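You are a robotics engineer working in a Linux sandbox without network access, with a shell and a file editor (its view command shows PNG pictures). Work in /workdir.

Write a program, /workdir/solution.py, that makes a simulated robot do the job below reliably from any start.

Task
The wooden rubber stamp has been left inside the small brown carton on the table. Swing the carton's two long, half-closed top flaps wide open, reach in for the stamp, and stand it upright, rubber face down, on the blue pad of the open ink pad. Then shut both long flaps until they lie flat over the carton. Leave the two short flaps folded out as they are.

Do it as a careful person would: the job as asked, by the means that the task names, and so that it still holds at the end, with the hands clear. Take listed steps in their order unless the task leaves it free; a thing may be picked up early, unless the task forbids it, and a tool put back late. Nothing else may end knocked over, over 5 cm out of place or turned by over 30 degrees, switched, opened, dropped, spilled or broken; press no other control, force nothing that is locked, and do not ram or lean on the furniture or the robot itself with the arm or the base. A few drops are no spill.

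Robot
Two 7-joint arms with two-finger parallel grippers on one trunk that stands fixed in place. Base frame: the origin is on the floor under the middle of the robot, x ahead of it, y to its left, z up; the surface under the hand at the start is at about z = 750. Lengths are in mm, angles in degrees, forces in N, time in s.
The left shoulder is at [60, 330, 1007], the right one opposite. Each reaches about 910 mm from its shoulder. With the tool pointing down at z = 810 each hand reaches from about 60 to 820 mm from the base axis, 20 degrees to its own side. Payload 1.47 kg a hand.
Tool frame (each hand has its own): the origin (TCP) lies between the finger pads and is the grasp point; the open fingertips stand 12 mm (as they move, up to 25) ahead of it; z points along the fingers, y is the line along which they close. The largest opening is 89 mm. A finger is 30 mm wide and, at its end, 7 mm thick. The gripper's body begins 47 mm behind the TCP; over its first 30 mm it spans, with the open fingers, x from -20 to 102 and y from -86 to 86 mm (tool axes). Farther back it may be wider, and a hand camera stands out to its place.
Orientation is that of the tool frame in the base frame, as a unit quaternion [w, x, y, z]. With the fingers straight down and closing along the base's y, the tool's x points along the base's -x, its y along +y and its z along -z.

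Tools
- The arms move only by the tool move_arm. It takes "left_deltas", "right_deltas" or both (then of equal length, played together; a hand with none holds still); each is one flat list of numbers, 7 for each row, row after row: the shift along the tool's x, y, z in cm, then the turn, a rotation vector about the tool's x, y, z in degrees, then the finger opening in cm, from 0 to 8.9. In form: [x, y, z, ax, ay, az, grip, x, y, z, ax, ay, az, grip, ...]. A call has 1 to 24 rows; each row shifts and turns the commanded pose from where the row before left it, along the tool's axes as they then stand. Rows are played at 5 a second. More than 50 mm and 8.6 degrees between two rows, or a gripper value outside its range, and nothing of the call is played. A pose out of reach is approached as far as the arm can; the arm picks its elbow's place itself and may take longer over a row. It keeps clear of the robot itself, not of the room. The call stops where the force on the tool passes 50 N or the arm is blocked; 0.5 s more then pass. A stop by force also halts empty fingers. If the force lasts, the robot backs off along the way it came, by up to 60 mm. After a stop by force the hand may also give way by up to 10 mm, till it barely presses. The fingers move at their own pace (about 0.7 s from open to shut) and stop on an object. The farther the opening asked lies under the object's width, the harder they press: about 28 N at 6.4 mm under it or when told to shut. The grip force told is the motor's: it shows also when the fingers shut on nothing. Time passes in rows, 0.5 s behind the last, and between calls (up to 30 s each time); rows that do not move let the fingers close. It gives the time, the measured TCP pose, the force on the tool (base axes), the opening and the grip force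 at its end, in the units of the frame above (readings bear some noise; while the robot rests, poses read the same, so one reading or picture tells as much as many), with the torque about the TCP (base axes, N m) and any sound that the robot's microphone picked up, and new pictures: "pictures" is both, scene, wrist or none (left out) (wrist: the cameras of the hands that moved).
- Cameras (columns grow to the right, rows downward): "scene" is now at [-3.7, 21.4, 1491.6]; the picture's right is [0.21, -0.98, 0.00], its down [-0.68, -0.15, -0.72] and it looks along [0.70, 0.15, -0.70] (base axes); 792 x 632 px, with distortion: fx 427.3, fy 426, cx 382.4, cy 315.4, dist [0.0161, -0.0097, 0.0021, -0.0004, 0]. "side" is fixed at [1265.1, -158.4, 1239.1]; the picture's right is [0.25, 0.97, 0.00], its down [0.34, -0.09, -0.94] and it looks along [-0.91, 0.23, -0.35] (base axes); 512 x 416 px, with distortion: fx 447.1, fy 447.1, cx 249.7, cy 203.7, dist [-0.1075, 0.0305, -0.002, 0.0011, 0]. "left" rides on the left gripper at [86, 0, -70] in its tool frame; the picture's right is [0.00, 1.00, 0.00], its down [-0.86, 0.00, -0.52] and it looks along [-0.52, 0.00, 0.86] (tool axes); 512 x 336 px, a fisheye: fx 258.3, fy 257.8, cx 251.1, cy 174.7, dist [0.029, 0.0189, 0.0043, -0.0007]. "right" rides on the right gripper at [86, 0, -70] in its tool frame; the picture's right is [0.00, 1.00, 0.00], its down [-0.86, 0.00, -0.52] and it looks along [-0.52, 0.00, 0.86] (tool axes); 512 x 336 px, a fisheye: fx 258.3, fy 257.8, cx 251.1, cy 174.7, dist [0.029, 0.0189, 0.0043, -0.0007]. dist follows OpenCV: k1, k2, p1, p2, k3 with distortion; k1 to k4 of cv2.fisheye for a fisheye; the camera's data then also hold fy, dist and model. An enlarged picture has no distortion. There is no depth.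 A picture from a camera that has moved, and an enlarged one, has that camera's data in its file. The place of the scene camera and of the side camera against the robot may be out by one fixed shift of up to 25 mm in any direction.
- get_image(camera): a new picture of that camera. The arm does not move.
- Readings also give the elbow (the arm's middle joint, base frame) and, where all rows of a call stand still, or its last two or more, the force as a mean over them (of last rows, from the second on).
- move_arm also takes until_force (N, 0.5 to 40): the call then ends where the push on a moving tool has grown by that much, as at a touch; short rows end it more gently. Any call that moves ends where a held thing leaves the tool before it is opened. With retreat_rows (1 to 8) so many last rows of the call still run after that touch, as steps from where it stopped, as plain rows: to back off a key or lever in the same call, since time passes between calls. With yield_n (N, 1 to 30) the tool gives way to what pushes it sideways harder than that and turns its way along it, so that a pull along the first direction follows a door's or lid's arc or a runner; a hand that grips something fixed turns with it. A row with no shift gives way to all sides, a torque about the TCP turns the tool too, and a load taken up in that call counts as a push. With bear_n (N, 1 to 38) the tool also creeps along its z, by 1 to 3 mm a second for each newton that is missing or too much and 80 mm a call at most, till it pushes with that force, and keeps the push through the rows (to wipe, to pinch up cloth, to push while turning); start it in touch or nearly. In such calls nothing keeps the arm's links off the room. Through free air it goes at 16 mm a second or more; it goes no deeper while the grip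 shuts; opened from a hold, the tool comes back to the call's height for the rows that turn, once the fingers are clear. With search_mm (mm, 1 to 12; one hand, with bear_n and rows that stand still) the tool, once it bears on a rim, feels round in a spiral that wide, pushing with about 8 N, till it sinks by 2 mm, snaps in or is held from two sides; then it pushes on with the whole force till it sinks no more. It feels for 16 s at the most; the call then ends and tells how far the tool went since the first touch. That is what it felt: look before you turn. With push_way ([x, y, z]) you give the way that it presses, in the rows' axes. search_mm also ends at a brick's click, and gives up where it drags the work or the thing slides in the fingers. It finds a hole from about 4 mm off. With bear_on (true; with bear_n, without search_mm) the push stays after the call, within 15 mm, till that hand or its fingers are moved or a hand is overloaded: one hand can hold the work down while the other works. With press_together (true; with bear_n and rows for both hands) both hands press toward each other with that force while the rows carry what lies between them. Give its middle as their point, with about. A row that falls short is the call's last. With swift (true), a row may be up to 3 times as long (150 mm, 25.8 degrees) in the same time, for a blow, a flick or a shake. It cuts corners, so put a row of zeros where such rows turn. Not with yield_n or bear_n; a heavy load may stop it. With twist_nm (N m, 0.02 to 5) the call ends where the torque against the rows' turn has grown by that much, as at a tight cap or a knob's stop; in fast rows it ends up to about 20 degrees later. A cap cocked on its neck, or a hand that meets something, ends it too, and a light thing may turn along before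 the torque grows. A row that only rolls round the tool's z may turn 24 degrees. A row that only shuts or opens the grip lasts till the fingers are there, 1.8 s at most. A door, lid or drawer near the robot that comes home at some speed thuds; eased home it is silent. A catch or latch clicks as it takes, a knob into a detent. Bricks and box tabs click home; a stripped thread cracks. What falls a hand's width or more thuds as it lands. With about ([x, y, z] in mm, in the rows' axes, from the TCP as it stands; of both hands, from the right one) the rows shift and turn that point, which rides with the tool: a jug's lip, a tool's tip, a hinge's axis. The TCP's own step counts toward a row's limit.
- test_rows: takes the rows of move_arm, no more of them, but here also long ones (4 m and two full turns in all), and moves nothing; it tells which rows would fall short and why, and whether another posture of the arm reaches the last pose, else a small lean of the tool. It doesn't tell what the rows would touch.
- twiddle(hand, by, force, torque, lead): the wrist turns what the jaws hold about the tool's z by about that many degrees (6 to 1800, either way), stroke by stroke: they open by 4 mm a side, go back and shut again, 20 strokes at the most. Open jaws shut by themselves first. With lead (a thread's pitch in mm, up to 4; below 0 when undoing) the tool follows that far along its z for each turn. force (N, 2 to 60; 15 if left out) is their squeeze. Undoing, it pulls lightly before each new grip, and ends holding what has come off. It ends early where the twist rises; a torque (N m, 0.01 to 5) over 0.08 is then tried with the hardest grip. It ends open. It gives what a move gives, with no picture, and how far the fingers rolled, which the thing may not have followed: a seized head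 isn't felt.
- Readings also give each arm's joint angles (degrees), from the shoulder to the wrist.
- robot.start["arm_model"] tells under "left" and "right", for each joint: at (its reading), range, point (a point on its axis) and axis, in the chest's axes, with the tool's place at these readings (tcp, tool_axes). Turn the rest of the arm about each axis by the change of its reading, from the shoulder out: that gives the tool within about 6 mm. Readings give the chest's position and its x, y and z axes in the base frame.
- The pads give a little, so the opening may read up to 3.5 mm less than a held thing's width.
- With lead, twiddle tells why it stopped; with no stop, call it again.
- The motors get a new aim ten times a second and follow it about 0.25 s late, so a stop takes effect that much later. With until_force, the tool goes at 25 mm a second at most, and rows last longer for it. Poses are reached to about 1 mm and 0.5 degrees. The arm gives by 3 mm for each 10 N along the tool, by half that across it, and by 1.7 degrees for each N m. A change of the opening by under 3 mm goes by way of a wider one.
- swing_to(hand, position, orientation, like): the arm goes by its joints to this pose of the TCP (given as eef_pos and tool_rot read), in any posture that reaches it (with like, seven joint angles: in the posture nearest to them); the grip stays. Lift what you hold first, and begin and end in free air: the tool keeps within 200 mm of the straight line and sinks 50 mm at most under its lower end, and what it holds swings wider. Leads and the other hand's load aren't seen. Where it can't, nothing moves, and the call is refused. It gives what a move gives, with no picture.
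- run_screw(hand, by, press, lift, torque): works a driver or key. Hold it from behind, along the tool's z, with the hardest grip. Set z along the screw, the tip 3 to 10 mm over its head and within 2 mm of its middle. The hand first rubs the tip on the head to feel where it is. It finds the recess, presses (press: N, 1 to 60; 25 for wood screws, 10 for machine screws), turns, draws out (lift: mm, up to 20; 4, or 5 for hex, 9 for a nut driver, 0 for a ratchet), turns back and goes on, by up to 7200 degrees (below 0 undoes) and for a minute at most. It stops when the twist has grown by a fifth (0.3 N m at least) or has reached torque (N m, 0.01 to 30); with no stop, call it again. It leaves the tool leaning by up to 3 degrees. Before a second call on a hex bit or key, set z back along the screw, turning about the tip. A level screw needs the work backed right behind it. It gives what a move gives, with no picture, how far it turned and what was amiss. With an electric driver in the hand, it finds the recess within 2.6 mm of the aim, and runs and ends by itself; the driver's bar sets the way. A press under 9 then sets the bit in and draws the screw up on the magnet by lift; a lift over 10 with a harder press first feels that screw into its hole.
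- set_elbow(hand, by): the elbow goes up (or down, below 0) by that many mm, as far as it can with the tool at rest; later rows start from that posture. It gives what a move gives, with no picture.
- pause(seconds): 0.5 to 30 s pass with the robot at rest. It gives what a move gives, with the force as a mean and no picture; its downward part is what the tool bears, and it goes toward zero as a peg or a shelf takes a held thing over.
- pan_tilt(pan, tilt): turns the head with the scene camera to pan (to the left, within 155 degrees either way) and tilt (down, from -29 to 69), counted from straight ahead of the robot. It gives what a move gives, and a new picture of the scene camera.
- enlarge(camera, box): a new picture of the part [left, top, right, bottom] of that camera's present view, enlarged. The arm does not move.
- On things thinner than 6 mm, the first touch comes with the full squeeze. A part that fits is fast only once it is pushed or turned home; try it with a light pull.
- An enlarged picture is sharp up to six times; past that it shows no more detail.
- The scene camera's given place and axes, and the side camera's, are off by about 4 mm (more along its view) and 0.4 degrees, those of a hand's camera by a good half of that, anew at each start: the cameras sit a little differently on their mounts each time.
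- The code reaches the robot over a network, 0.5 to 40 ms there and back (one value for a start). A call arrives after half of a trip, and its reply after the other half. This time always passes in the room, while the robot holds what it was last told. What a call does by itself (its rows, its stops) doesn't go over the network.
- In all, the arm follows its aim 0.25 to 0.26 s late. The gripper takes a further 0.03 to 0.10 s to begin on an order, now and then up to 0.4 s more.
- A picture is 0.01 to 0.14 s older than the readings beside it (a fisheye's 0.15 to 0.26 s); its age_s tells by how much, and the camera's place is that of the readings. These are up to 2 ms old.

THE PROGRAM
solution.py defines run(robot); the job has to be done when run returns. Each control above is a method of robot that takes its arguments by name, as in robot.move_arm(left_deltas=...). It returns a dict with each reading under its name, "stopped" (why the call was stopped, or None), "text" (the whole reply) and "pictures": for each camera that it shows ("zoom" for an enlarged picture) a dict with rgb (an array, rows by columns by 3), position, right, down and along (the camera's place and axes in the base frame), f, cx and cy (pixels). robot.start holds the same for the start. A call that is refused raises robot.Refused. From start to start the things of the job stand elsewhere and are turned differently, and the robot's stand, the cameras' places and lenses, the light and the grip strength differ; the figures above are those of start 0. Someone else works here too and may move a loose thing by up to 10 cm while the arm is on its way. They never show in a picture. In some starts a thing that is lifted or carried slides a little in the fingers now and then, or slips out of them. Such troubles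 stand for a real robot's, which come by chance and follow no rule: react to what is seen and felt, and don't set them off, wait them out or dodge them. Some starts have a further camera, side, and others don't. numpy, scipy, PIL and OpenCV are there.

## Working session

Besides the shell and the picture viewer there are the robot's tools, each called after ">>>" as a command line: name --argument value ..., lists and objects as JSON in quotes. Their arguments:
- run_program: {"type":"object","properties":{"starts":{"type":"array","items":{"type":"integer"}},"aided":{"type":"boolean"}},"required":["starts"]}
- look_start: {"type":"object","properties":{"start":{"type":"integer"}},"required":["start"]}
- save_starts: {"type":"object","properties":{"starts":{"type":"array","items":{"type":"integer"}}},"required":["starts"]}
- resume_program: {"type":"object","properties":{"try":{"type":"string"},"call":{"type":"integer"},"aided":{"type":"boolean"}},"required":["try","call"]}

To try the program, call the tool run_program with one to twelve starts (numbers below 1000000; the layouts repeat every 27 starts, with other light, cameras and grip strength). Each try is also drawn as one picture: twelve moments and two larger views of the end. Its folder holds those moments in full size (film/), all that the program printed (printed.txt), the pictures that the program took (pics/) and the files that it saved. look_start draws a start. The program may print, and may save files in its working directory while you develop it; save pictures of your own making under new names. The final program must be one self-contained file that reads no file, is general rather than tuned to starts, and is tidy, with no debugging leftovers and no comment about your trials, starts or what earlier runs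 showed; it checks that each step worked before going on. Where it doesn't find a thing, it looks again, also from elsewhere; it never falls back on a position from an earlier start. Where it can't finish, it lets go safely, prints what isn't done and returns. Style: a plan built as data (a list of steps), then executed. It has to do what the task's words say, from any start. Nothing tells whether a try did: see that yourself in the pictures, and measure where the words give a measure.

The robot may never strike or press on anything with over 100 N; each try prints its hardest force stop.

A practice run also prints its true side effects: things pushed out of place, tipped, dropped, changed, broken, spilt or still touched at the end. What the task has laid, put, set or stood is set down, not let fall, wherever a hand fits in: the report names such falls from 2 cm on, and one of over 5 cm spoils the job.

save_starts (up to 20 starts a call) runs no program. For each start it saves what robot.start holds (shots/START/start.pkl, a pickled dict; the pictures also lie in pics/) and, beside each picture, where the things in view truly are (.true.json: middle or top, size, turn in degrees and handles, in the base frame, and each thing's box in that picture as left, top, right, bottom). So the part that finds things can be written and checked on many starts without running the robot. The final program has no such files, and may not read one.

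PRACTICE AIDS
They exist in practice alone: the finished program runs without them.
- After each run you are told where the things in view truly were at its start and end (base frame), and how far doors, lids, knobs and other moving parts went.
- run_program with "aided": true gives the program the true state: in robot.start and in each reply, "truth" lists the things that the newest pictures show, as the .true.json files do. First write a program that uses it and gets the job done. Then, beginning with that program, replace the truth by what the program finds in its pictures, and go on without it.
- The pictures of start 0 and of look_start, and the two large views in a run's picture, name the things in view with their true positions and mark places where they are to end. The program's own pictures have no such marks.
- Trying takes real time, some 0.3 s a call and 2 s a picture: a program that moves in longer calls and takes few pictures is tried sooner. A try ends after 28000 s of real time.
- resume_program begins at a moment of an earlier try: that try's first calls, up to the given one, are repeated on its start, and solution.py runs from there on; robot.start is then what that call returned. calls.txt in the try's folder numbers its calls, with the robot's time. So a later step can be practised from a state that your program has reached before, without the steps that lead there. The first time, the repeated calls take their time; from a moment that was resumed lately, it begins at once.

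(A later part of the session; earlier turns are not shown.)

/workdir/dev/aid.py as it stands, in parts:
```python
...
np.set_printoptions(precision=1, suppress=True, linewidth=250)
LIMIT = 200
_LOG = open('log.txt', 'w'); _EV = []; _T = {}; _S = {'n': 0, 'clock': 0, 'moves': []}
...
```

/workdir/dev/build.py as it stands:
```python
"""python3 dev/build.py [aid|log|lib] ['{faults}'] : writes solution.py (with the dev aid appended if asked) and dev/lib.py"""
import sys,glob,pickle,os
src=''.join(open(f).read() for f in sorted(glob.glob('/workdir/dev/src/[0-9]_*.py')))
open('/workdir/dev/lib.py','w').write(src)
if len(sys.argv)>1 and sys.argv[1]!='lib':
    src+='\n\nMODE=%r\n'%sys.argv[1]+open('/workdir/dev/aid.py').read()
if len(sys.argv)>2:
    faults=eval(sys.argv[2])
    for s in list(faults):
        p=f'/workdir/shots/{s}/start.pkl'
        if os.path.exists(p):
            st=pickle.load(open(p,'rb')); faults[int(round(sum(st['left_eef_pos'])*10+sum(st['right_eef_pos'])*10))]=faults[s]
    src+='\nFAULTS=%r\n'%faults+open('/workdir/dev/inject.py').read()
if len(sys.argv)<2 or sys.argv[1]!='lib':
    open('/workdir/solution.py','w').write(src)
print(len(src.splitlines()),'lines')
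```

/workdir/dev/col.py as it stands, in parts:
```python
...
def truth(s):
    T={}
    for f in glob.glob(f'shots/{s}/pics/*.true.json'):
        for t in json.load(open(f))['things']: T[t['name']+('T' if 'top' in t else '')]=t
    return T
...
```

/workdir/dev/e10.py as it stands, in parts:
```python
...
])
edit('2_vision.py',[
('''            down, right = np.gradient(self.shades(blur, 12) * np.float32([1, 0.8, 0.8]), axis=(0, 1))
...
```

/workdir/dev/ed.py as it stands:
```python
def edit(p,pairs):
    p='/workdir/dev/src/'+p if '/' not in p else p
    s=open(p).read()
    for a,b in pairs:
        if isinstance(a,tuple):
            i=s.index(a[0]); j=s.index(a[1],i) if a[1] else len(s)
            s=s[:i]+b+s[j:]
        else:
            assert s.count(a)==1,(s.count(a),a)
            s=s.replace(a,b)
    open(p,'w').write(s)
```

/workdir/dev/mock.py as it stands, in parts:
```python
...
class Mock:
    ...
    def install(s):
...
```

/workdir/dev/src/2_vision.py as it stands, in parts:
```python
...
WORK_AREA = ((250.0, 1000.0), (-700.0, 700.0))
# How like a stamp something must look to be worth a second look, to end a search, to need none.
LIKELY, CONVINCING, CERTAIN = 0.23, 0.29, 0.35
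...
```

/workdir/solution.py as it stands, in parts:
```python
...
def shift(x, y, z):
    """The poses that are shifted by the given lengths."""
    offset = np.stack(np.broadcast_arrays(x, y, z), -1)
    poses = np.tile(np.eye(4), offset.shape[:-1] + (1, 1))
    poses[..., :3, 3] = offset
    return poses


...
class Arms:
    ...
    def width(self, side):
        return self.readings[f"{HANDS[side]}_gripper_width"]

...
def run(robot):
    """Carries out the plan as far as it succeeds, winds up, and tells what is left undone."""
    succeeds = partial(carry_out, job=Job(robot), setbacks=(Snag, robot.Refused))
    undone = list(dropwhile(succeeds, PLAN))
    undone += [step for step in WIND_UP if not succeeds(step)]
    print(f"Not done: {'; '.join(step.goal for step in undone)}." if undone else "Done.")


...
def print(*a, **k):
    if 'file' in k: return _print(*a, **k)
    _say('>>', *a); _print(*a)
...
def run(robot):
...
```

```bash
cd /workdir; sed -i 's/^LIMIT = 200/LIMIT = 650/' dev/aid.py; python3 dev/build.py log "{15:dict(drop=[(0.0,15)]),16:dict(drop=[(0.0,-15)]),42:dict(drop=[(0.55,0)]),6:dict(drop=[(0.0,20)]),12:dict(drop=[(0.6,0)]),17:dict(drop=[(1.0,15)])}"
```

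```text
2003 lines
```

>>> run_program --starts '[15,16,42,6,12,17,36]' --aided true

```text
start 15: the program ran to its end; ended at 316 s after 191 calls; force stops 0; side effects: none; picture: runs/035_start15/film.png
truly, at the start (base frame, mm): small carton front flap middle [650.0, -149.0, 911.0], turned to 42.0 degrees (shut 0.0, open 170.0); small carton back flap middle [650.0, -31.0, 911.0], turned to 42.0 degrees (shut 0.0, open 170.0); rubber stamp middle [650.0, -90.0, 790.0], turned -90.0 degrees; ink pad top [633.0, 96.0, 764.0], turned -85.0 degrees; small carton left flap middle [485.0, -90.0, 880.0], turned to 170.0 degrees (shut 0.0, open 170.0); wire nippers middle [420.0, 235.0, 754.0], turned -94.0 degrees; small carton middle [650.0, -90.0, 815.0], turned 0.0 degrees; blue nipper grip middle [454.0, 230.0, 754.0], turned to 22.0 degrees (shut 22.0, open 0.0); wire offcut middle [388.0, 295.0, 754.0], turned -80.0 degrees; notebook middle [453.0, 457.0, 903.0], turned -87.0 degrees; notebook middle [456.0, 461.0, 909.0], turned -86.0 degrees; top blue notebook cover middle [456.0, 463.0, 912.0], turned to -0.0 degrees (shut 0.0, open 178.0); notebook middle [451.0, 450.0, 890.0], turned -86.0 degrees; notebook middle [448.0, 455.0, 896.0], turned -86.0 degrees; wire offcut middle [390.0, 322.0, 754.0], turned -70.0 degrees; notebook middle [451.0, 448.0, 883.0], turned -85.0 degrees
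truly, at the end (base frame, mm): small carton front flap middle [650.0, -137.0, 882.0], turned to -0.0 degrees (shut 0.0, open 170.0); small carton back flap middle [651.0, -45.0, 882.0], turned to -0.0 degrees (shut 0.0, open 170.0); rubber stamp middle [628.0, 97.0, 800.0], turned 96.0 degrees; ink pad top [633.0, 96.0, 764.0], turned -85.0 degrees; small carton left flap middle [486.0, -89.0, 880.0], turned to 170.0 degrees (shut 0.0, open 170.0); ink pad middle [669.0, 100.0, 758.0], turned -85.0 degrees; small carton middle [650.0, -91.0, 815.0], turned -1.0 degrees; blue nipper grip middle [454.0, 230.0, 754.0], turned to 22.0 degrees (shut 22.0, open 0.0); small carton right flap middle [815.0, -92.0, 880.0], turned to 170.0 degrees (shut 0.0, open 170.0); wire nippers middle [420.0, 235.0, 754.0], turned -94.0 degrees; wire nippers middle [707.0, -355.0, 754.0], turned 180.0 degrees; notebook middle [456.0, 461.0, 909.0], turned -86.0 degrees; notebook middle [451.0, 450.0, 890.0], turned -86.0 degrees; notebook middle [453.0, 457.0, 903.0], turned -87.0 degrees; top blue notebook cover middle [456.0, 463.0, 912.0], turned to -0.0 degrees (shut 0.0, open 178.0); notebook middle [452.0, 445.0, 877.0], turned -85.0 degrees
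truly, parts that move: small carton front flap turns from 0 (shut) to 170 (open) degrees: 42 at the start, -0 to 166 on the way, -0 at the end; small carton back flap turns from 0 (shut) to 170 (open) degrees: 42 at the start, -0 to 166 on the way, -0 at the end; small carton left flap turns from 0 (shut) to 170 (open) degrees: 170 at the start, 170 to 170 on the way, 170 at the end; blue nipper grip turns from 22 (shut) to 0 (open) degrees: 22 at the start, 22 to 22 on the way, 22 at the end; top blue notebook cover turns from 0 (shut) to 178 (open) degrees: -0 at the start, -0 to -0 on the way, -0 at the end; small carton right flap turns from 0 (shut) to 170 (open) degrees: 170 at the start, 170 to 170 on the way, 170 at the end; red nipper grip turns from 22 (shut) to 0 (open) degrees: 22 at the start, 22 to 22 on the way, 22 at the end; top pink notebook cover turns from 0 (shut) to 178 (open) degrees: -0 at the start, -0 to -0 on the way, -0 at the end
stand the stamp on the ink pad: injected drop
Done.

start 16: the program ran to its end; ended at 523 s after 307 calls; force stops 0; side effects: none; picture: runs/035_start16/film.png
truly, at the start (base frame, mm): small carton front flap middle [650.0, -149.0, 911.0], turned to 42.0 degrees (shut 0.0, open 170.0); small carton back flap middle [650.0, -31.0, 911.0], turned to 42.0 degrees (shut 0.0, open 170.0); rubber stamp middle [650.0, -90.0, 790.0], turned -90.0 degrees; ink pad top [585.0, 77.0, 764.0], turned -19.0 degrees; small carton left flap middle [485.0, -90.0, 880.0], turned to 170.0 degrees (shut 0.0, open 170.0); wire nippers middle [420.0, 235.0, 754.0], turned -94.0 degrees; blue nipper grip middle [454.0, 230.0, 754.0], turned to 22.0 degrees (shut 22.0, open 0.0); wire offcut middle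 [388.0, 295.0, 754.0], turned -80.0 degrees; notebook middle [453.0, 457.0, 903.0], turned -87.0 degrees; top blue notebook cover middle [456.0, 463.0, 912.0], turned to -0.0 degrees (shut 0.0, open 178.0); notebook middle [456.0, 461.0, 909.0], turned -86.0 degrees; notebook middle [448.0, 455.0, 896.0], turned -86.0 degrees; notebook middle [451.0, 450.0, 890.0], turned -86.0 degrees; notebook middle [451.0, 448.0, 883.0], turned -85.0 degrees; notebook middle [452.0, 445.0, 877.0], turned -85.0 degrees; wire offcut middle [380.0, 310.0, 754.0], turned 30.0 degrees
truly, at the end (base frame, mm): small carton front flap middle [650.0, -136.0, 882.0], turned to -0.0 degrees (shut 0.0, open 170.0); small carton back flap middle [650.0, -44.0, 882.0], turned to -0.0 degrees (shut 0.0, open 170.0); rubber stamp middle [583.0, 79.0, 800.0], turned 153.0 degrees; ink pad top [586.0, 76.0, 764.0], turned -19.0 degrees; small carton left flap middle [485.0, -90.0, 880.0], turned to 170.0 degrees (shut 0.0, open 170.0); ink pad middle [597.0, 111.0, 758.0], turned -19.0 degrees; small carton middle [650.0, -90.0, 815.0], turned 0.0 degrees; blue nipper grip middle [454.0, 230.0, 754.0], turned to 22.0 degrees (shut 22.0, open 0.0); wire nippers middle [420.0, 235.0, 754.0], turned -94.0 degrees; small carton right flap middle [814.0, -90.0, 880.0], turned to 170.0 degrees (shut 0.0, open 170.0); wire nippers middle [707.0, -355.0, 754.0], turned 180.0 degrees; wire offcut middle [388.0, 295.0, 754.0], turned -80.0 degrees; notebook middle [451.0, 450.0, 890.0], turned -86.0 degrees; notebook middle [452.0, 445.0, 877.0], turned -85.0 degrees; notebook middle [453.0, 457.0, 903.0], turned -87.0 degrees; notebook middle [451.0, 448.0, 883.0], turned -85.0 degrees
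truly, parts that move: small carton front flap turns from 0 (shut) to 170 (open) degrees: 42 at the start, -0 to 166.1 on the way, -0 at the end; small carton back flap turns from 0 (shut) to 170 (open) degrees: 42 at the start, -0 to 167.7 on the way, -0 at the end; small carton left flap turns from 0 (shut) to 170 (open) degrees: 170 at the start, 170 to 170 on the way, 170 at the end; blue nipper grip turns from 22 (shut) to 0 (open) degrees: 22 at the start, 22 to 22 on the way, 22 at the end; top blue notebook cover turns from 0 (shut) to 178 (open) degrees: -0 at the start, -0 to -0 on the way, -0 at the end; small carton right flap turns from 0 (shut) to 170 (open) degrees: 170 at the start, 170 to 170 on the way, 170 at the end; red nipper grip turns from 22 (shut) to 0 (open) degrees: 22 at the start, 22 to 22 on the way, 22 at the end; top pink notebook cover turns from 0 (shut) to 178 (open) degrees: -0 at the start, -0 to -0 on the way, -0 at the end
stand the stamp on the ink pad: injected drop
stand the stamp on the ink pad: stopped in row 8 (left hand): the held thing left the tool; the commanded pose is now the measured one
stand the stamp on the ink pad: the ink pad isn't seen where it was
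Done.

start 42: the program ran to its end; ended at 420 s after 249 calls; force stops 0; side effects: stamp was dropped, not set down; rubber stamp was let fall 8 cm into its place; picture: runs/035_start42/film.png
truly, at the start (base frame, mm): small carton front flap middle [650.0, -149.0, 911.0], turned to 42.0 degrees (shut 0.0, open 170.0); small carton back flap middle [650.0, -31.0, 911.0], turned to 42.0 degrees (shut 0.0, open 170.0); rubber stamp middle [650.0, -90.0, 790.0], turned -90.0 degrees; ink pad top [633.0, 96.0, 764.0], turned -85.0 degrees; small carton left flap middle [485.0, -90.0, 880.0], turned to 170.0 degrees (shut 0.0, open 170.0); top blue notebook cover middle [456.0, 463.0, 912.0], turned to -0.0 degrees (shut 0.0, open 178.0); notebook middle [456.0, 461.0, 909.0], turned -86.0 degrees; notebook middle [453.0, 457.0, 903.0], turned -87.0 degrees; notebook middle [448.0, 455.0, 896.0], turned -86.0 degrees; notebook middle [451.0, 450.0, 890.0], turned -86.0 degrees; wire nippers middle [420.0, 235.0, 754.0], turned -94.0 degrees; notebook middle [451.0, 448.0, 883.0], turned -85.0 degrees; notebook middle [452.0, 445.0, 877.0], turned -85.0 degrees; notebook middle [453.0, 444.0, 870.0], turned -86.0 degrees; blue nipper grip middle [454.0, 230.0, 754.0], turned to 22.0 degrees (shut 22.0, open 0.0); notebook middle [451.0, 440.0, 864.0], turned -86.0 degrees
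truly, at the end (base frame, mm): small carton front flap middle [649.0, -135.0, 882.0], turned to -0.0 degrees (shut 0.0, open 170.0); small carton back flap middle [650.0, -43.0, 882.0], turned to -0.0 degrees (shut 0.0, open 170.0); rubber stamp middle [629.0, 96.0, 800.0], turned -83.0 degrees; ink pad top [633.0, 97.0, 764.0], turned -85.0 degrees; small carton left flap middle [485.0, -89.0, 880.0], turned to 170.0 degrees (shut 0.0, open 170.0); ink pad middle [669.0, 100.0, 758.0], turned -85.0 degrees; small carton middle [650.0, -89.0, 815.0], turned 0.0 degrees; small carton right flap middle [814.0, -89.0, 880.0], turned to 170.0 degrees (shut 0.0, open 170.0); blue nipper grip middle [454.0, 230.0, 754.0], turned to 22.0 degrees (shut 22.0, open 0.0); wire nippers middle [420.0, 235.0, 754.0], turned -94.0 degrees; wire nippers middle [707.0, -355.0, 754.0], turned 180.0 degrees; notebook middle [456.0, 461.0, 909.0], turned -86.0 degrees; notebook middle [451.0, 450.0, 890.0], turned -86.0 degrees; notebook middle [453.0, 457.0, 903.0], turned -87.0 degrees; top blue notebook cover middle [456.0, 463.0, 912.0], turned to -0.0 degrees (shut 0.0, open 178.0); notebook middle [452.0, 445.0, 877.0], turned -85.0 degrees
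truly, parts that move: small carton front flap turns from 0 (shut) to 170 (open) degrees: 42 at the start, -0 to 168.8 on the way, -0 at the end; small carton back flap turns from 0 (shut) to 170 (open) degrees: 42 at the start, -0 to 170 on the way, -0 at the end; small carton left flap turns from 0 (shut) to 170 (open) degrees: 170 at the start, 170 to 170 on the way, 170 at the end; top blue notebook cover turns from 0 (shut) to 178 (open) degrees: -0 at the start, -0 to -0 on the way, -0 at the end; blue nipper grip turns from 22 (shut) to 0 (open) degrees: 22 at the start, 22 to 22 on the way, 22 at the end; small carton right flap turns from 0 (shut) to 170 (open) degrees: 170 at the start, 170 to 170 on the way, 170 at the end; red nipper grip turns from 22 (shut) to 0 (open) degrees: 22 at the start, 22 to 22 on the way, 22 at the end; top pink notebook cover turns from 0 (shut) to 178 (open) degrees: -0 at the start, -0 to -0 on the way, -0 at the end
stand the stamp on the ink pad: injected drop
Done.

start 6: the program ran to its end; ended at 246 s after 167 calls; force stops 0; side effects: none; picture: runs/035_start6/film.png
truly, at the start (base frame, mm): small carton front flap middle [650.0, -149.0, 911.0], turned to 42.0 degrees (shut 0.0, open 170.0); small carton back flap middle [650.0, -31.0, 911.0], turned to 42.0 degrees (shut 0.0, open 170.0); rubber stamp middle [650.0, -90.0, 790.0], turned -90.0 degrees; ink pad top [682.0, 198.0, 764.0], turned 1.0 degrees; small carton left flap middle [485.0, -90.0, 880.0], turned to 170.0 degrees (shut 0.0, open 170.0); wire nippers middle [420.0, 235.0, 754.0], turned -94.0 degrees; blue nipper grip middle [454.0, 230.0, 754.0], turned to 22.0 degrees (shut 22.0, open 0.0); wire offcut middle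 [390.0, 322.0, 754.0], turned -70.0 degrees; small carton middle [650.0, -90.0, 815.0], turned 0.0 degrees; notebook middle [451.0, 450.0, 890.0], turned -86.0 degrees; notebook middle [453.0, 457.0, 903.0], turned -87.0 degrees; notebook middle [448.0, 455.0, 896.0], turned -86.0 degrees; notebook middle [451.0, 448.0, 883.0], turned -85.0 degrees; notebook middle [456.0, 461.0, 909.0], turned -86.0 degrees; top blue notebook cover middle [456.0, 463.0, 912.0], turned to -0.0 degrees (shut 0.0, open 178.0); notebook middle [452.0, 445.0, 877.0], turned -85.0 degrees
truly, at the end (base frame, mm): small carton front flap middle [650.0, -135.0, 882.0], turned to -0.0 degrees (shut 0.0, open 170.0); small carton back flap middle [650.0, -43.0, 882.0], turned to -0.0 degrees (shut 0.0, open 170.0); rubber stamp middle [681.0, 199.0, 800.0], turned -178.0 degrees; ink pad top [682.0, 197.0, 764.0], turned 1.0 degrees; small carton left flap middle [485.0, -89.0, 880.0], turned to 170.0 degrees (shut 0.0, open 170.0); ink pad middle [681.0, 233.0, 758.0], turned 1.0 degrees; small carton middle [650.0, -89.0, 815.0], turned 0.0 degrees; notebook middle [456.0, 461.0, 909.0], turned -86.0 degrees; top blue notebook cover middle [456.0, 463.0, 912.0], turned to -0.0 degrees (shut 0.0, open 178.0); notebook middle [453.0, 457.0, 903.0], turned -87.0 degrees; blue nipper grip middle [454.0, 230.0, 754.0], turned to 22.0 degrees (shut 22.0, open 0.0); notebook middle [451.0, 450.0, 890.0], turned -86.0 degrees; notebook middle [451.0, 448.0, 883.0], turned -85.0 degrees; notebook middle [452.0, 445.0, 877.0], turned -85.0 degrees; notebook middle [448.0, 455.0, 896.0], turned -86.0 degrees; notebook middle [453.0, 444.0, 870.0], turned -86.0 degrees
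truly, parts that move: small carton front flap turns from 0 (shut) to 170 (open) degrees: 42 at the start, -0 to 166.4 on the way, -0 at the end; small carton back flap turns from 0 (shut) to 170 (open) degrees: 42 at the start, -0 to 165.8 on the way, -0 at the end; small carton left flap turns from 0 (shut) to 170 (open) degrees: 170 at the start, 170 to 170 on the way, 170 at the end; blue nipper grip turns from 22 (shut) to 0 (open) degrees: 22 at the start, 22 to 22 on the way, 22 at the end; top blue notebook cover turns from 0 (shut) to 178 (open) degrees: -0 at the start, -0 to -0 on the way, -0 at the end; small carton right flap turns from 0 (shut) to 170 (open) degrees: 170 at the start, 170 to 170 on the way, 170 at the end; red nipper grip turns from 22 (shut) to 0 (open) degrees: 22 at the start, 22 to 22 on the way, 22 at the end; top pink notebook cover turns from 0 (shut) to 178 (open) degrees: -0 at the start, -0 to -0 on the way, -0 at the end
stand the stamp on the ink pad: injected drop
Done.

start 12: the program ran to its end; ended at 332 s after 196 calls; force stops 0; side effects: none; picture: runs/035_start12/film.png
truly, at the start (base frame, mm): small carton front flap middle [650.0, -99.0, 911.0], turned to 42.0 degrees (shut 0.0, open 170.0); small carton back flap middle [650.0, 19.0, 911.0], turned to 42.0 degrees (shut 0.0, open 170.0); rubber stamp middle [650.0, -40.0, 790.0], turned -90.0 degrees; ink pad top [581.0, 238.0, 764.0], turned -161.0 degrees; small carton left flap middle [485.0, -40.0, 880.0], turned to 170.0 degrees (shut 0.0, open 170.0); wire nippers middle [420.0, 285.0, 754.0], turned -94.0 degrees; blue nipper grip middle [454.0, 280.0, 754.0], turned to 22.0 degrees (shut 22.0, open 0.0)
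truly, at the end (base frame, mm): small carton front flap middle [648.0, -95.0, 882.0], turned to -0.0 degrees (shut 0.0, open 170.0); small carton back flap middle [644.0, -3.0, 882.0], turned to -0.0 degrees (shut 0.0, open 170.0); rubber stamp middle [583.0, 245.0, 800.0], turned 1.0 degrees; ink pad top [582.0, 238.0, 764.0], turned -161.0 degrees; small carton left flap middle [481.0, -57.0, 880.0], turned to 170.0 degrees (shut 0.0, open 170.0); ink pad middle [594.0, 204.0, 758.0], turned -161.0 degrees; notebook middle [456.0, 511.0, 909.0], turned -86.0 degrees; top blue notebook cover middle [456.0, 513.0, 912.0], turned to -0.0 degrees (shut 0.0, open 178.0); notebook middle [453.0, 507.0, 903.0], turned -87.0 degrees; blue nipper grip middle [454.0, 280.0, 754.0], turned to 22.0 degrees (shut 22.0, open 0.0); notebook middle [451.0, 500.0, 890.0], turned -86.0 degrees; notebook middle [448.0, 505.0, 896.0], turned -86.0 degrees; notebook middle [451.0, 498.0, 883.0], turned -85.0 degrees; notebook middle [452.0, 495.0, 877.0], turned -85.0 degrees; notebook middle [453.0, 494.0, 870.0], turned -86.0 degrees; notebook middle [451.0, 490.0, 864.0], turned -86.0 degrees
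truly, parts that move: small carton front flap turns from 0 (shut) to 170 (open) degrees: 42 at the start, -0 to 167.5 on the way, -0 at the end; small carton back flap turns from 0 (shut) to 170 (open) degrees: 42 at the start, -0 to 170 on the way, -0 at the end; small carton left flap turns from 0 (shut) to 170 (open) degrees: 170 at the start, 170 to 170 on the way, 170 at the end; blue nipper grip turns from 22 (shut) to 0 (open) degrees: 22 at the start, 22 to 22 on the way, 22 at the end; top blue notebook cover turns from 0 (shut) to 178 (open) degrees: -0 at the start, -0 to -0 on the way, -0 at the end; small carton right flap turns from 0 (shut) to 170 (open) degrees: 170 at the start, 170 to 170 on the way, 170 at the end; red nipper grip turns from 22 (shut) to 0 (open) degrees: 22 at the start, 22 to 22 on the way, 22 at the end; top pink notebook cover turns from 0 (shut) to 178 (open) degrees: -0 at the start, -0 to -0 on the way, -0 at the end
stand the stamp on the ink pad: injected drop
Done.

start 17: the program ran to its end; ended at 249 s after 168 calls; force stops 0; side effects: stamp was dropped, not set down; rubber stamp was let fall 17 cm into its place; picture: runs/035_start17/film.png
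truly, at the start (base frame, mm): small carton front flap middle [650.0, -149.0, 911.0], turned to 42.0 degrees (shut 0.0, open 170.0); small carton back flap middle [650.0, -31.0, 911.0], turned to 42.0 degrees (shut 0.0, open 170.0); rubber stamp middle [650.0, -90.0, 790.0], turned -90.0 degrees; ink pad top [639.0, 144.0, 764.0], turned 9.0 degrees; small carton left flap middle [485.0, -90.0, 880.0], turned to 170.0 degrees (shut 0.0, open 170.0); top blue notebook cover middle [456.0, 463.0, 912.0], turned to -0.0 degrees (shut 0.0, open 178.0); notebook middle [456.0, 461.0, 909.0], turned -86.0 degrees; notebook middle [453.0, 457.0, 903.0], turned -87.0 degrees; notebook middle [448.0, 455.0, 896.0], turned -86.0 degrees; notebook middle [451.0, 450.0, 890.0], turned -86.0 degrees; wire nippers middle [420.0, 235.0, 754.0], turned -94.0 degrees; notebook middle [451.0, 448.0, 883.0], turned -85.0 degrees; notebook middle [452.0, 445.0, 877.0], turned -85.0 degrees
truly, at the end (base frame, mm): small carton front flap middle [650.0, -136.0, 882.0], turned to -0.0 degrees (shut 0.0, open 170.0); small carton back flap middle [651.0, -44.0, 882.0], turned to -0.0 degrees (shut 0.0, open 170.0); rubber stamp middle [638.0, 145.0, 800.0], turned -171.0 degrees; ink pad top [638.0, 144.0, 764.0], turned 8.0 degrees; small carton left flap middle [486.0, -89.0, 880.0], turned to 170.0 degrees (shut 0.0, open 170.0); ink pad middle [632.0, 180.0, 758.0], turned 8.0 degrees; blue nipper grip middle [454.0, 230.0, 754.0], turned to 22.0 degrees (shut 22.0, open 0.0); small carton middle [650.0, -90.0, 815.0], turned 0.0 degrees; wire nippers middle [420.0, 235.0, 754.0], turned -94.0 degrees; small carton right flap middle [815.0, -90.0, 880.0], turned to 170.0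 degrees (shut 0.0, open 170.0); notebook middle [456.0, 461.0, 909.0], turned -86.0 degrees; top blue notebook cover middle [456.0, 463.0, 912.0], turned to -0.0 degrees (shut 0.0, open 178.0); notebook middle [453.0, 457.0, 903.0], turned -87.0 degrees; notebook middle [451.0, 450.0, 890.0], turned -86.0 degrees; notebook middle [452.0, 445.0, 877.0], turned -85.0 degrees; notebook middle [451.0, 448.0, 883.0], turned -85.0 degrees
truly, parts that move: small carton front flap turns from 0 (shut) to 170 (open) degrees: 42 at the start, -0 to 165.9 on the way, -0 at the end; small carton back flap turns from 0 (shut) to 170 (open) degrees: 42 at the start, -0 to 166.4 on the way, -0 at the end; small carton left flap turns from 0 (shut) to 170 (open) degrees: 170 at the start, 170 to 170 on the way, 170 at the end; top blue notebook cover turns from 0 (shut) to 178 (open) degrees: -0 at the start, -0 to -0 on the way, -0 at the end; small carton right flap turns from 0 (shut) to 170 (open) degrees: 170 at the start, 170 to 170 on the way, 170 at the end; blue nipper grip turns from 22 (shut) to 0 (open) degrees: 22 at the start, 22 to 22 on the way, 22 at the end; red nipper grip turns from 22 (shut) to 0 (open) degrees: 22 at the start, 22 to 22 on the way, 22 at the end; top pink notebook cover turns from 0 (shut) to 178 (open) degrees: -0 at the start, -0 to -0 on the way, -0 at the end
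stand the stamp on the ink pad: injected drop
Done.

start 36: the program ran to its end; ended at 270 s after 171 calls; force stops 0; side effects: none; picture: runs/035_start36/film.png
truly, at the start (base frame, mm): small carton front flap middle [600.0, -99.0, 911.0], turned to 42.0 degrees (shut 0.0, open 170.0); small carton back flap middle [600.0, 19.0, 911.0], turned to 42.0 degrees (shut 0.0, open 170.0); rubber stamp middle [600.0, -40.0, 790.0], turned -90.0 degrees; ink pad top [742.0, 135.0, 764.0], turned 62.0 degrees; small carton left flap middle [435.0, -40.0, 880.0], turned to 170.0 degrees (shut 0.0, open 170.0); wire nippers middle [370.0, 285.0, 754.0], turned -94.0 degrees; blue nipper grip middle [404.0, 280.0, 754.0], turned to 22.0 degrees (shut 22.0, open 0.0); small carton middle [600.0, -40.0, 815.0], turned 0.0 degrees; wire offcut middle [334.0, 332.0, 754.0], turned -30.0 degrees; wire offcut middle [338.0, 345.0, 754.0], turned -80.0 degrees; wire offcut middle [330.0, 360.0, 754.0], turned 30.0 degrees; wire nippers middle [657.0, -305.0, 754.0], turned 180.0 degrees; notebook middle [401.0, 500.0, 890.0], turned -86.0 degrees; notebook middle [403.0, 507.0, 903.0], turned -87.0 degrees; notebook middle [406.0, 511.0, 909.0], turned -86.0 degrees; notebook middle [398.0, 505.0, 896.0], turned -86.0 degrees
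truly, at the end (base frame, mm): small carton front flap middle [600.0, -87.0, 882.0], turned to -0.0 degrees (shut 0.0, open 170.0); small carton back flap middle [600.0, 5.0, 882.0], turned to -0.0 degrees (shut 0.0, open 170.0); rubber stamp middle [737.0, 131.0, 800.0], turned -120.0 degrees; ink pad top [742.0, 135.0, 764.0], turned 62.0 degrees; small carton right flap middle [764.0, -41.0, 880.0], turned to 170.0 degrees (shut 0.0, open 170.0); small carton left flap middle [435.0, -41.0, 880.0], turned to 170.0 degrees (shut 0.0, open 170.0); ink pad middle [710.0, 152.0, 758.0], turned 62.0 degrees; small carton middle [600.0, -41.0, 815.0], turned 0.0 degrees; wire nippers middle [657.0, -305.0, 754.0], turned 180.0 degrees; red nipper grip middle [654.0, -339.0, 754.0], turned to 22.0 degrees (shut 22.0, open 0.0); duster middle [768.0, 403.0, 754.0]; top pink notebook cover middle [675.0, -439.0, 783.0], turned to -0.0 degrees (shut 0.0, open 178.0); notebook middle [665.0, -441.0, 780.0], turned -90.0 degrees; notebook middle [666.0, -443.0, 773.0], turned -89.0 degrees; notebook middle [666.0, -442.0, 766.0], turned -90.0 degrees; scrap tub middle [1040.0, 100.0, 779.0], turned -90.0 degrees
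truly, parts that move: small carton front flap turns from 0 (shut) to 170 (open) degrees: 42 at the start, -0 to 165.9 on the way, -0 at the end; small carton back flap turns from 0 (shut) to 170 (open) degrees: 42 at the start, -0 to 166.3 on the way, -0 at the end; small carton left flap turns from 0 (shut) to 170 (open) degrees: 170 at the start, 170 to 170 on the way, 170 at the end; blue nipper grip turns from 22 (shut) to 0 (open) degrees: 22 at the start, 22 to 22 on the way, 22 at the end; top blue notebook cover turns from 0 (shut) to 178 (open) degrees: -0 at the start, -0 to -0 on the way, -0 at the end; small carton right flap turns from 0 (shut) to 170 (open) degrees: 170 at the start, 170 to 170 on the way, 170 at the end; red nipper grip turns from 22 (shut) to 0 (open) degrees: 22 at the start, 22 to 22 on the way, 22 at the end; top pink notebook cover turns from 0 (shut) to 178 (open) degrees: -0 at the start, -0 to -0 on the way, -0 at the end
Done.
```

```bash
cd /workdir; for s in 42 17; do echo == $s; sed -n '/INJECT/,/== shut/p' runs/035_start$s/log.txt | grep -v "fit_pad\|fit_carton\|track_" | sed 's/ J \[[^]]*\] e[0-9]*//; s/stopped in row.*the c /STOP /' | cut -c1-150 | head -62; done
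```

```text
== 42
INJECT drop at [614  86 980] h-25 t30
>> stand the stamp on the ink pad: injected drop
  75 117s move_ l [576 151 943] h-60 t42 w0.0 g22 F1.3 
  76 118s move_ l [576 151 943] h-60 t42 w89.1 g0 F0.3 
  find_stamp 11 err [ 33.   56.  111.4] [ -36.1 -109.     6.5] q0.16 2.1s
  79 125s move_ l [652 110 953] h30 t6 w89.1 g0 F1.2 
  find_stamp 12 err [ -6.8  36.8 -34.6] [ -43.  -103.5   27. ] q0.16 2.7s
  82 130s move_ l [619 -71 971] h-30 t30 w89.1 g0 F0.7 
  find_stamp 13 err [ 136.3 -189.   128.2] [-19.3   5.6   4.7] q0.15 3.3s
  85 136s move_ l [ 573  -44 1016] h-29 t43 w89.1 g0 F1.1 
  find_stamp 14 err [161.5 -25.2 137.4] [ 13.  127.4 -33.7] q0.19 3.5s
  88 141s move_ l [ 550   66 1095] h-2 t32 w89.1 g0 F0.5 
  90 143s move_ r [ 554 -246 1095] h2 t32 w89.1 g0 F0.8 
  94 146s move_ l [ 503  301 1098] h0 t30 w89.1 g0 F1.2 
  96 148s move_ r [ 507 -298 1096] h0 t31 w89.1 g0 F0.6 
  100 151s move_ l [621 -71 962] h-29 t31 w89.1 g0 F1.0 
  find_stamp 16 err [ 98.4 -41.  108.4] [-23.7 -13.3  75.5] q0.16 3.8s
  103 157s move_ l [ 577  -46 1012] h-30 t42 w89.1 g0 F0.6 
  find_stamp 17 err [159.2 -24.9 132.5] [ 14.9 132.8 -32.4] q0.25 3.2s
  106 162s move_ l [ 682   25 1093] h-29 t31 w89.1 g0 F0.4 
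  find_stamp 18 err [299.6 -47.6 136.3] [-22.3  11.3 -13.2] q0.21 2.8s
  109 167s move_ l [ 623   60 1057] h-29 t55 w89.1 g0 F1.3 
  find_stamp 19 err [284.6 -22.9 141.6] [-46.4  23.1 -19. ] q0.15 2.6s
  111 172s move_ l [ 546  199 1178] h-29 t56 w89.1 g0 F1.0 
  112 174s swing l [ 497  300 1108] h0 t30 w89.1 g0 F1.0 
  114 176s move_ l [ 621   62 1099] h-29 t31 w89.1 g0 F0.9 
  find_stamp 20 err [168.   39.4 143.9] [ 14.9 132.8 -33. ] q0.23 2.7s
  117 181s move_ l [ 695   88 1104] h-29 t31 w89.1 g0 F0.3 
  find_stamp 21 err [239.4 -45.2 128.9] [49.5 -8.   9.9] q0.18 1.3s
  120 184s move_ l [ 628  126 1068] h-29 t56 w89.1 g0 F0.5 
  find_stamp 22 err [212.  112.7 135.5] [-84.3  79.7  25.4] q0.15 1.4s
  123 188s move_ l [ 620   60 1218] h-30 t30 w89.1 g0 F0.7 
  find_stamp 23 err [ 16.  -97.7 123.7] [61.4 -5.6 31.4] q0.21 2.7s
  126 194s move_ l [653 192 896] h-89 t71 w89.1 g0 F1.2 
  find_stamp 24 err [105.4  62.4  -1.7] [-77.4  78.5  19.4] q0.17 2.4s
  129 198s move_ l [653 179 982] h-90 t56 w89.1 g0 F1.1 
  find_stamp 25 err [ 75.5 -77.2 102. ] [ 63.5  19.1 -80.1] q0.16 1.7s
  132 203s move_ l [472  81 954] h-59 t31 w89.1 g0 F0.6 
  find_stamp 26 err [-0.3 -1.   1.5] [ 1.7  1.  -1.6] q0.43 3.6s
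  135 225s move_ l [ 553  449 1097] h-2 t32 w89.1 g0 F0.5 
  137 230s move_ r [379 102 870] h154 t41 w89.1 g0 F0.9 
  138 231s move_ r [382 102 873] h153 t41 w89.1 g0 F0.6 
  139 233s move_ r [382 102 873] h153 t41 w47.6 g0 F0.4 
  141 239s move_ r [435  74 804] h154 t41 w47.6 g0 F1.1 
  143 242s move_ r [483  50 781] h154 t41 w47.6 g0 F0.6  knob[10.4 -0.2 12.4] ax[ 93.  -3. -36.] tilt 111
  144 243s move_ r [483  50 781] h153 t41 w31.4 g28 F0.6  knob[10.4 -0.2 12.6] ax[ 93.  -3. -36.] tilt 111
  145 246s move_ r [382 102 873] h153 t41 w31.4 g28 F0.6  knob[10.1 -0.1 12.7] ax[ 94.  -0. -34.] tilt 111
  147 252s move_ r [568 214 955] h6 t68 w31.4 g28 F1.1  knob[10.4 -0.6 11.6] ax[ 93.  -3. -36.] tilt 5
  148 253s move_ r [572 220 957] h0 t69 w31.4 g28 F1.2  knob[10.6  0.3 12.7] ax[ 94.  -1. -34.] tilt 1
  149 258s move_ r [573 221 852] h0 t69 w31.4 g28 F0.6  knob[10.5 -0.4 11.7] ax[ 92.  -1. -39.] tilt 1
  fit_held_stamp 30 err [-0.6 -1.4 -1.2] [-1.1  3.5  0.4]  0.6s
  151 260s move_ r [572 221 817] h0 t70 w31.4 g28 F1.1  knob[10.5 -0.2 12. ] ax[ 92.  -4. -38.] tilt 2
  152 263s move_ r [572 219 801] h0 t70 w31.4 g28 F0.9 stopped in row 8 (right hand): the force on the tool changed by as much as was asked; the  knob
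  153 264s move_ r [572 219 801] h0 t70 w52.2 g0 F1.1  knob[ 9.8 -0.7 12.1] ax[ 94.  -3. -33.] tilt 0
  154 266s move_ r [573 220 957] h0 t69 w52.2 g0 F0.9 
  155 271s move_ r [ 602 -294 1237] h0 t69 w52.2 g0 F0.4 
  156 272s swing r [ 497 -300 1108] h0 t31 w52.2 g0 F1.1 
  158 274s move_ r [ 554 -246 1098] h2 t32 w52.2 g0 F1.4 
  159 275s move_ r [ 554 -246 1098] h2 t32 w88.9 g0 F1.3 
  161 278s move_ l [554 221 962] h0 t30 w89.1 g0 F0.3 
  find_stamp 31 err [0.4 0.8 0. ] [0.  0.  0.5] q0.36 2.0s
  164 283s move_ l [583 222 962] h0 t30 w89.1 g0 F0.3 
== 17
INJECT drop at [638 146 995] h-81 t45
>> stand the stamp on the ink pad: injected drop
  76 107s move_ l [605 164 956] h-30 t31 w0.1 g22 F0.8 
  77 109s move_ l [605 164 956] h-30 t31 w89.1 g0 F0.6 
  find_stamp 11 err [-1. -0.  0.] [0.  0.  0.3] q0.38 2.3s
  80 115s move_ l [636 144 974] h-55 t29 w89.1 g0 F0.9 
  81 117s move_ l [636 144 974] h-55 t29 w48.1 g0 F1.2 
  83 122s move_ l [634 143 871] h-55 t29 w48.1 g0 F0.5 
  85 125s move_ l [637 144 826] h-55 t29 w48.1 g0 F0.8  knob[0.5 0.1 6.7] ax[ 50.   0. -87.] tilt 0
  86 126s move_ l [637 145 826] h-55 t29 w31.1 g28 F1.3  knob[0.5 0.4 7.4] ax[ 50.  -0. -87.] tilt 0
  87 129s move_ l [637 145 976] h-55 t30 w31.1 g28 F1.2  knob[-0.5  0.1  7.4] ax[ 47.  -2. -88.] tilt 1
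  89 130s move_ l [637 144 979] h-52 t29 w31.1 g28 F0.8  knob[0.1 0.2 7.4] ax[ 50.  -0. -87.] tilt 0
  90 135s move_ l [636 144 874] h-52 t29 w31.1 g27 F0.6  knob[-0.1 -0.3  7.6] ax[ 49.  -0. -87.] tilt 0
  fit_held_stamp 15 err [-1.1 -0.6  0.8] [-2.3 -1.1 -0.8]  0.8s
  92 138s move_ l [635 148 842] h-50 t32 w31.1 g28 F0.8  knob[0.3 0.4 7.1] ax[ 53.   0. -85.] tilt 2
  93 140s move_ l [635 149 827] h-50 t32 w31.1 g28 F0.6 STOP knob[-0.3 -0.5  7.6] ax[ 50.  -3. -87.] tilt 1
  94 141s move_ l [635 149 827] h-50 t32 w52.1 g0 F0.4  knob[0.3 0.1 8.1] ax[ 53.  -0. -85.] tilt 0
  95 144s move_ l [637 147 981] h-52 t29 w52.1 g0 F1.6 
  97 146s move_ l [606 160 980] h-30 t31 w52.1 g0 F0.5 
  98 147s move_ l [606 160 980] h-30 t31 w88.8 g0 F0.6 
  find_stamp 17 err [-1.  -0.4  0. ] [0.  0.  0.5] q0.34 2.8s
  101 152s move_ l [604 163 980] h-29 t30 w88.8 g0 F0.8 
  find_stamp 18 err [-0.8 -0.6  0. ] [ 0.   0.  -0.7] q0.39 2.3s
== shut both long flaps
```

```bash
cd /workdir; grep -cE "swing [lr] .* w(2[5-9]|3[0-5])\." runs/035*/log.txt | tr '\n' ' '; grep -c "test:" runs/035*/log.txt | tr '\n' ' '; echo; sed -n '/INJECT/,/== shut/p' runs/035_start16/log.txt | grep -v "fit_pad\|fit_carton\|track_\|w8[89]" | sed 's/stopped in row.*the c /STOP /; s/ g[0-9]* F[0-9.]*//; s/ err .* q/ q/; s/  */ /g' | cut -c1-130 | head -70
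```

```text
runs/035_start12/log.txt:0 runs/035_start15/log.txt:0 runs/035_start16/log.txt:0 runs/035_start17/log.txt:0 runs/035_start36/log.txt:0 runs/035_start42/log.txt:0 runs/035_start6/log.txt:0 runs/035_start12/log.txt:0 runs/035_start15/log.txt:0 runs/035_start16/log.txt:0 runs/035_start17/log.txt:0 runs/035_start36/log.txt:0 runs/035_start42/log.txt:0 runs/035_start6/log.txt:0 
INJECT drop at [646 -82 994] h1 t15
>> stand the stamp on the ink pad: injected drop
 76 113s move_ l [612 -63 956] h-29 t30 w0.2 J [ 18 24 19 101 -22 27 21] e1255 
 find_stamp 11 q0.33 4.4s
 find_stamp 12 q0.41 1.8s
 drag -1 [710 -68 813] h4 t22 [-67.7 -17.6 0. ]
 82 128s move_ r [ 553 -336 1097] h3 t32 w0.1 J [ 7 -20 -10 127 12 42 -8] e1300 
 86 134s move_ r [713 -70 962] h4 t21 w0.1 J [20 31 2 83 0 44 24] e1230 
 87 140s move_ r [709 -68 830] h4 t22 w0.1 J [20 40 2 92 0 26 23] e1199 
 88 142s move_ r [710 -68 806] h4 t22 w0.1 J [19 42 3 91 0 24 22] e1190 stopped in row 11 (right hand): the force on the tool chan
 89 144s move_ r [697 -72 806] h4 t22 w0.1 J [20 40 2 96 0 22 23] e1195 
 MOVED rubber stamp [719.0, -65.0, 769.0] [707.0, -69.0, 769.0] -83.0 89 since 88
 90 145s move_ r [683 -75 806] h4 t22 w0.1 J [ 20 38 3 100 1 21 23] e1209 
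 MOVED rubber stamp [707.0, -69.0, 769.0] [694.0, -72.0, 769.0] -83.0 89 since 89
 91 147s move_ r [668 -80 806] h4 t22 w0.1 J [ 19 35 3 104 1 18 22] e1214 
 MOVED rubber stamp [694.0, -72.0, 769.0] [679.0, -76.0, 769.0] -83.0 89 since 90
 92 148s move_ r [656 -83 806] h4 t21 w0.1 J [ 19 34 3 107 1 18 23] e1220 
 MOVED rubber stamp [679.0, -76.0, 769.0] [666.0, -79.0, 769.0] -84.0 89 since 91
 93 150s move_ r [642 -86 806] h4 t22 w0.1 J [ 20 31 3 111 1 15 23] e1228 
 MOVED rubber stamp [666.0, -79.0, 769.0] [653.0, -82.0, 769.0] -84.0 89 since 92
 94 152s move_ r [641 -88 956] h4 t22 w0.1 J [ 19 17 3 105 1 36 23] e1272 
 96 154s move_ r [ 552 -244 1098] h2 t33 w0.1 J [ 13 -19 -4 128 5 39 8] e1300 
 find_stamp 14 q0.39 3.4s
 109 185s move_ l [667 -83 939] h5 t30 w48.0 J [ 31 40 12 73 -39 50 65] e1198 
 113 191s move_ l [668 -82 830] h5 t30 w48.0 J [ 31 48 10 77 -45 40 74] e1162 
 115 194s move_ l [665 -82 785] h5 t30 w48.0 J [ 32 52 8 77 -47 37 76] e1143 knob[-2.7 -0.2 16.1] ax[89. -0. 46.] tilt 89
 116 195s move_ l [665 -82 785] h5 t30 w31.3 J [ 32 52 8 77 -47 37 76] e1143 knob[-2.7 -0.1 16.1] ax[89. -0. 46.] tilt 89
 117 198s move_ l [668 -82 936] h5 t30 w31.3 J [ 31 41 13 73 -39 50 65] e1195 knob[-2.6 -0.4 16.2] ax[89. -1. 46.] tilt 89
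 119 200s move_ l [627 124 952] h28 t30 w0.0 J [ 22 16 5 107 -38 46 80] e1274 stopped in row 8 (left hand): the held thing left th
>> stand the stamp on the ink pad: stopped in row 8 (left hand): the held thing left the tool; the commanded pose is now the measu
 121 202s move_ l [591 121 954] h0 t30 w0.0 J [ 15 5 8 124 -29 25 47] e1297 
 find_stamp 18 q0.13 1.7s
 find_stamp 19 q0.16 1.7s
 find_stamp 20 q0.34 3.7s
 find_stamp 21 q0.38 1.4s
 drag -1 [ 660 -107 838] h53 t14 [-21.6 27.2 0. ]
 133 222s move_ r [ 554 -362 1096] h2 t32 w0.0 J [ 10 -19 -16 126 11 42 -10] e1298 
 137 228s move_ r [ 660 -109 991] h53 t14 w0.0 J [ 24 22 -4 89 1 55 -41] e1263 
 138 234s move_ r [ 659 -105 852] h53 t13 w0.0 J [ 24 31 -3 99 0 36 -40] e1229 
 139 236s move_ r [ 661 -106 839] h53 t13 w0.0 J [ 24 32 -3 99 0 35 -40] e1226 stopped in row 6 (right hand): the force on the too
 140 237s move_ r [655 -97 840] h52 t14 w0.0 J [ 25 31 -3 100 0 34 -39] e1229 
 MOVED rubber stamp [653.0, -119.0, 776.0] [649.0, -115.0, 780.0] 109.0 103 since 139
 141 239s move_ r [646 -86 843] h53 t13 w0.0 J [ 26 31 -3 101 0 35 -37] e1233 
 MOVED rubber stamp [649.0, -115.0, 780.0] [644.0, -110.0, 786.0] 24.0 90 since 140
 142 240s move_ r [639 -80 844] h52 t14 w0.0 J [ 27 30 -3 102 -1 34 -36] e1235 
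 MOVED rubber stamp [644.0, -110.0, 786.0] [642.0, -107.0, 788.0] -48.0 85 since 141
 143 242s move_ r [640 -78 989] h53 t13 w0.0 J [ 26 21 -2 90 -1 55 -36] e1262 
 MOVED rubber stamp [642.0, -107.0, 788.0] [646.0, -121.0, 776.0] 106.0 111 since 142
 145 245s move_ r [ 550 -243 1098] h2 t32 w0.0 J [ 16 -20 -7 128 3 39 11] e1300 
 find_stamp 23 q0.33 2.9s
 find_stamp 24 q0.36 1.7s
 drag -1 [ 650 -104 840] h53 t14 [29. 23.6 0. ]
 159 265s move_ r [ 556 -364 1096] h2 t32 w0.0 J [ 14 -19 -20 126 9 42 -8] e1299 
 163 270s move_ r [ 653 -105 991] h52 t14 w0.0 J [ 31 21 -11 90 3 55 -42] e1262 
 164 277s move_ r [ 646 -104 857] h53 t14 w0.0 J [ 30 28 -9 102 5 36 -43] e1241 
 165 279s move_ r [ 648 -103 841] h53 t13 w0.0 J [ 29 30 -9 102 5 34 -42] e1233 stopped in row 8 (right hand): the force on the to
 166 280s move_ r [659 -95 843] h53 t13 w0.0 J [ 29 32 -9 98 5 36 -42] e1224 
 MOVED rubber stamp [645.0, -121.0, 776.0] [651.0, -118.0, 781.0] 143.0 106 since 165
 167 281s move_ r [667 -87 844] h53 t13 w0.0 J [ 29 34 -8 95 5 37 -41] e1222 
 MOVED rubber stamp [651.0, -118.0, 781.0] [656.0, -114.0, 784.0] 171.0 101 since 166
 168 283s move_ r [677 -80 842] h53 t13 w0.0 J [ 29 36 -8 92 5 38 -41] e1211 
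 MOVED rubber stamp [656.0, -114.0, 784.0] [663.0, -110.0, 785.0] -174.0 98 since 167
 169 285s move_ r [676 -78 989] h53 t13 w0.0 J [ 29 28 -8 80 3 59 -40] e1241 
 MOVED rubber stamp [663.0, -110.0, 785.0] [688.0, -106.0, 770.0] -177.0 89 since 168
 171 288s move_ r [ 552 -247 1098] h3 t32 w0.0 J [ 21 -20 -12 128 1 39 11] e1298 
 find_stamp 26 q0.32 4.5s
 find_stamp 27 q0.38 1.9s
 188 326s move_ l [ 685 -123 940] h-71 t30 w48.0 J [ 21 50 19 60 6 48 -44] e1157 
 192 332s move_ l [ 690 -123 831] h-70 t30 w48.0 J [ 20 58 20 64 6 37 -47] e1121 
 194 335s move_ l [ 687 -124 786] h-71 t30 w48.3 J [ 21 62 19 65 9 33 -50] e1103 knob[-5.8 -0.9 15.4] ax[83. 27. 49.] tilt 89
```

```bash
cd /workdir/dev; export OMP_NUM_THREADS=1 OPENBLAS_NUM_THREADS=1; python3 - <<'EOF'
from ed import edit
edit('2_vision.py',[('# How like a stamp something must look to be worth a second look, to end a search, to need none.',
'# How like a stamp a thing must look to earn a second look, to end a search after one, or at once.')])
EOF
cd ..; python3 dev/build.py; awk 'length>100' solution.py; python3 -m pyflakes solution.py 2>&1 | head; grep -n "open(\|INJECT\|truth\|pickle" solution.py; cat > dev/t_gone.py <<'EOF'
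from mock import *
m=Mock(3,'slip'); m.install()
def drop():
    m.width[m.holder]=0.; m.holder=None; m.stamp=shift(100,0,0); m.notes.append('gone')
m.drop=drop; m.slips=5; m.rng=np.random.default_rng(3)
lib.run(m); print(m.n,[l for l in m.log if l.startswith('>>')])
EOF
(python3 dev/t_gone.py; python3 dev/mock.py move 0 5) & python3 dev/mock.py slip 0 5; wait
```

```text
1858 lines
python3.13: No module named pyflakes
147 ['>> Done.']
slip 0 L0 ok 192 22s (68 drop in); 69:the stamp has slipped out
slip 1 L1 ok 272 34s (71 drop out); 72:the stamp has slipped out; (197 drop out); 199:the stamp has slipped out
slip 2 L2 ok 184 27s (69 drop in); 70:the stamp has slipped out
slip 3 L3 ok 154 5s 
move 0 L0 FAIL 87 161s (33 shove pad); 77:the ink pad isn't seen where it was; 80:there is no room to put the stamp down as it is held; 87:stand the stamp on the ink pad; shut both long flaps; leave the stamp standing on the ink pad.
slip 4 L4 FAIL 391 83s (69 drop in); 70:the stamp has slipped out; 391:stand the stamp on the ink pad; shut both long flaps; leave the stamp standing on the ink pad.
move 1 L1 ok 159 6s (45 shove pad); 78:the ink pad isn't seen where it was
move 2 L2 ok 170 8s (39 shove carton); 43:the carton has moved; 105:no hand has room to swing the left flap
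move 3 L3 ok 167 25s (20 shove pad); 77:the ink pad isn't seen where it was
move 4 L4 ok 151 10s 
```

```bash
cd /workdir; export OMP_NUM_THREADS=1 OPENBLAS_NUM_THREADS=1; sed -i 's/m=Mock(3,/m=Mock(2,/; s/; m.rng=np.random.default_rng(3)//' dev/t_gone.py; (python3 dev/t_gone.py; python3 dev/mock.py slip 4 | grep "\*\*" ) & python3 dev/mock.py move 0 | grep -A1 "\*\*" | cut -c1-200; wait; python3 -c "
import sys; sys.path.insert(0,'dev')
from col import truth
T=truth(0); print(T['ink padT'],T['rubber stamp']['centre'])"
```

```text
485 ['>> stand the stamp on the ink pad: the stamp has slipped out', ">> stand the stamp on the ink pad: the stamp isn't seen", ">> stand the stamp on the ink pad: the stamp isn't seen", ">> stand the stamp on the ink pad: the stamp isn't seen", ">> stand the stamp on the ink pad: the stamp isn't seen", '>> Not done: stand the stamp on the ink pad; shut both long flaps; leave the stamp standing on the ink pad.']
   ** drop to [ 658.1 -107.6  779. ] [-0.2  0.9 -0.4]
   ** shove pad [99.3 10.3  0. ]
 35 r [ 553 -248 1097] h2 t32 w0 
{'name': 'ink pad', 'top': [663.0, 356.0, 764.0], 'size': [96.0, 58.0], 'yaw': 11.0} [650.0, -90.0, 790.0]
```

```bash
cd /workdir; cp -r dev/src dev/src_036; md5sum solution.py; tail -7 solution.py; python3 -c "
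import random,glob,re
used={int(re.findall(r'start(\d+)',f)[0]) for f in glob.glob('runs/*')}
random.seed(2236); L=list(range(27)); random.shuffle(L)
S=[random.randrange(100,37000)*27+l for l in L]; assert not used&set(S); print(list(zip(S,L)))" | tee dev/final_starts.txt
```

```text
1c9cb0186efe3705c42611d4b1b123de  solution.py

def run(robot):
    """Carries out the plan as far as it succeeds, winds up, and tells what is left undone."""
    succeeds = partial(carry_out, job=Job(robot), setbacks=(Snag, robot.Refused))
    undone = list(dropwhile(succeeds, PLAN))
    undone += [step for step in WIND_UP if not succeeds(step)]
    print(f"Not done: {'; '.join(step.goal for step in undone)}." if undone else "Done.")
[(798343, 7), (557574, 24), (896292, 0), (354474, 18), (191885, 23), (59260, 22), (184632, 6), (212579, 8), (536851, 10), (246658, 13), (735981, 15), (972660, 12), (394824, 3), (24608, 11), (272612, 20), (793045, 1), (131558, 14), (419771, 2), (17770, 4), (582281, 26), (523188, 9), (3421, 19), (117984, 21), (470311, 25), (982141, 16), (492134, 5), (662165, 17)]
```

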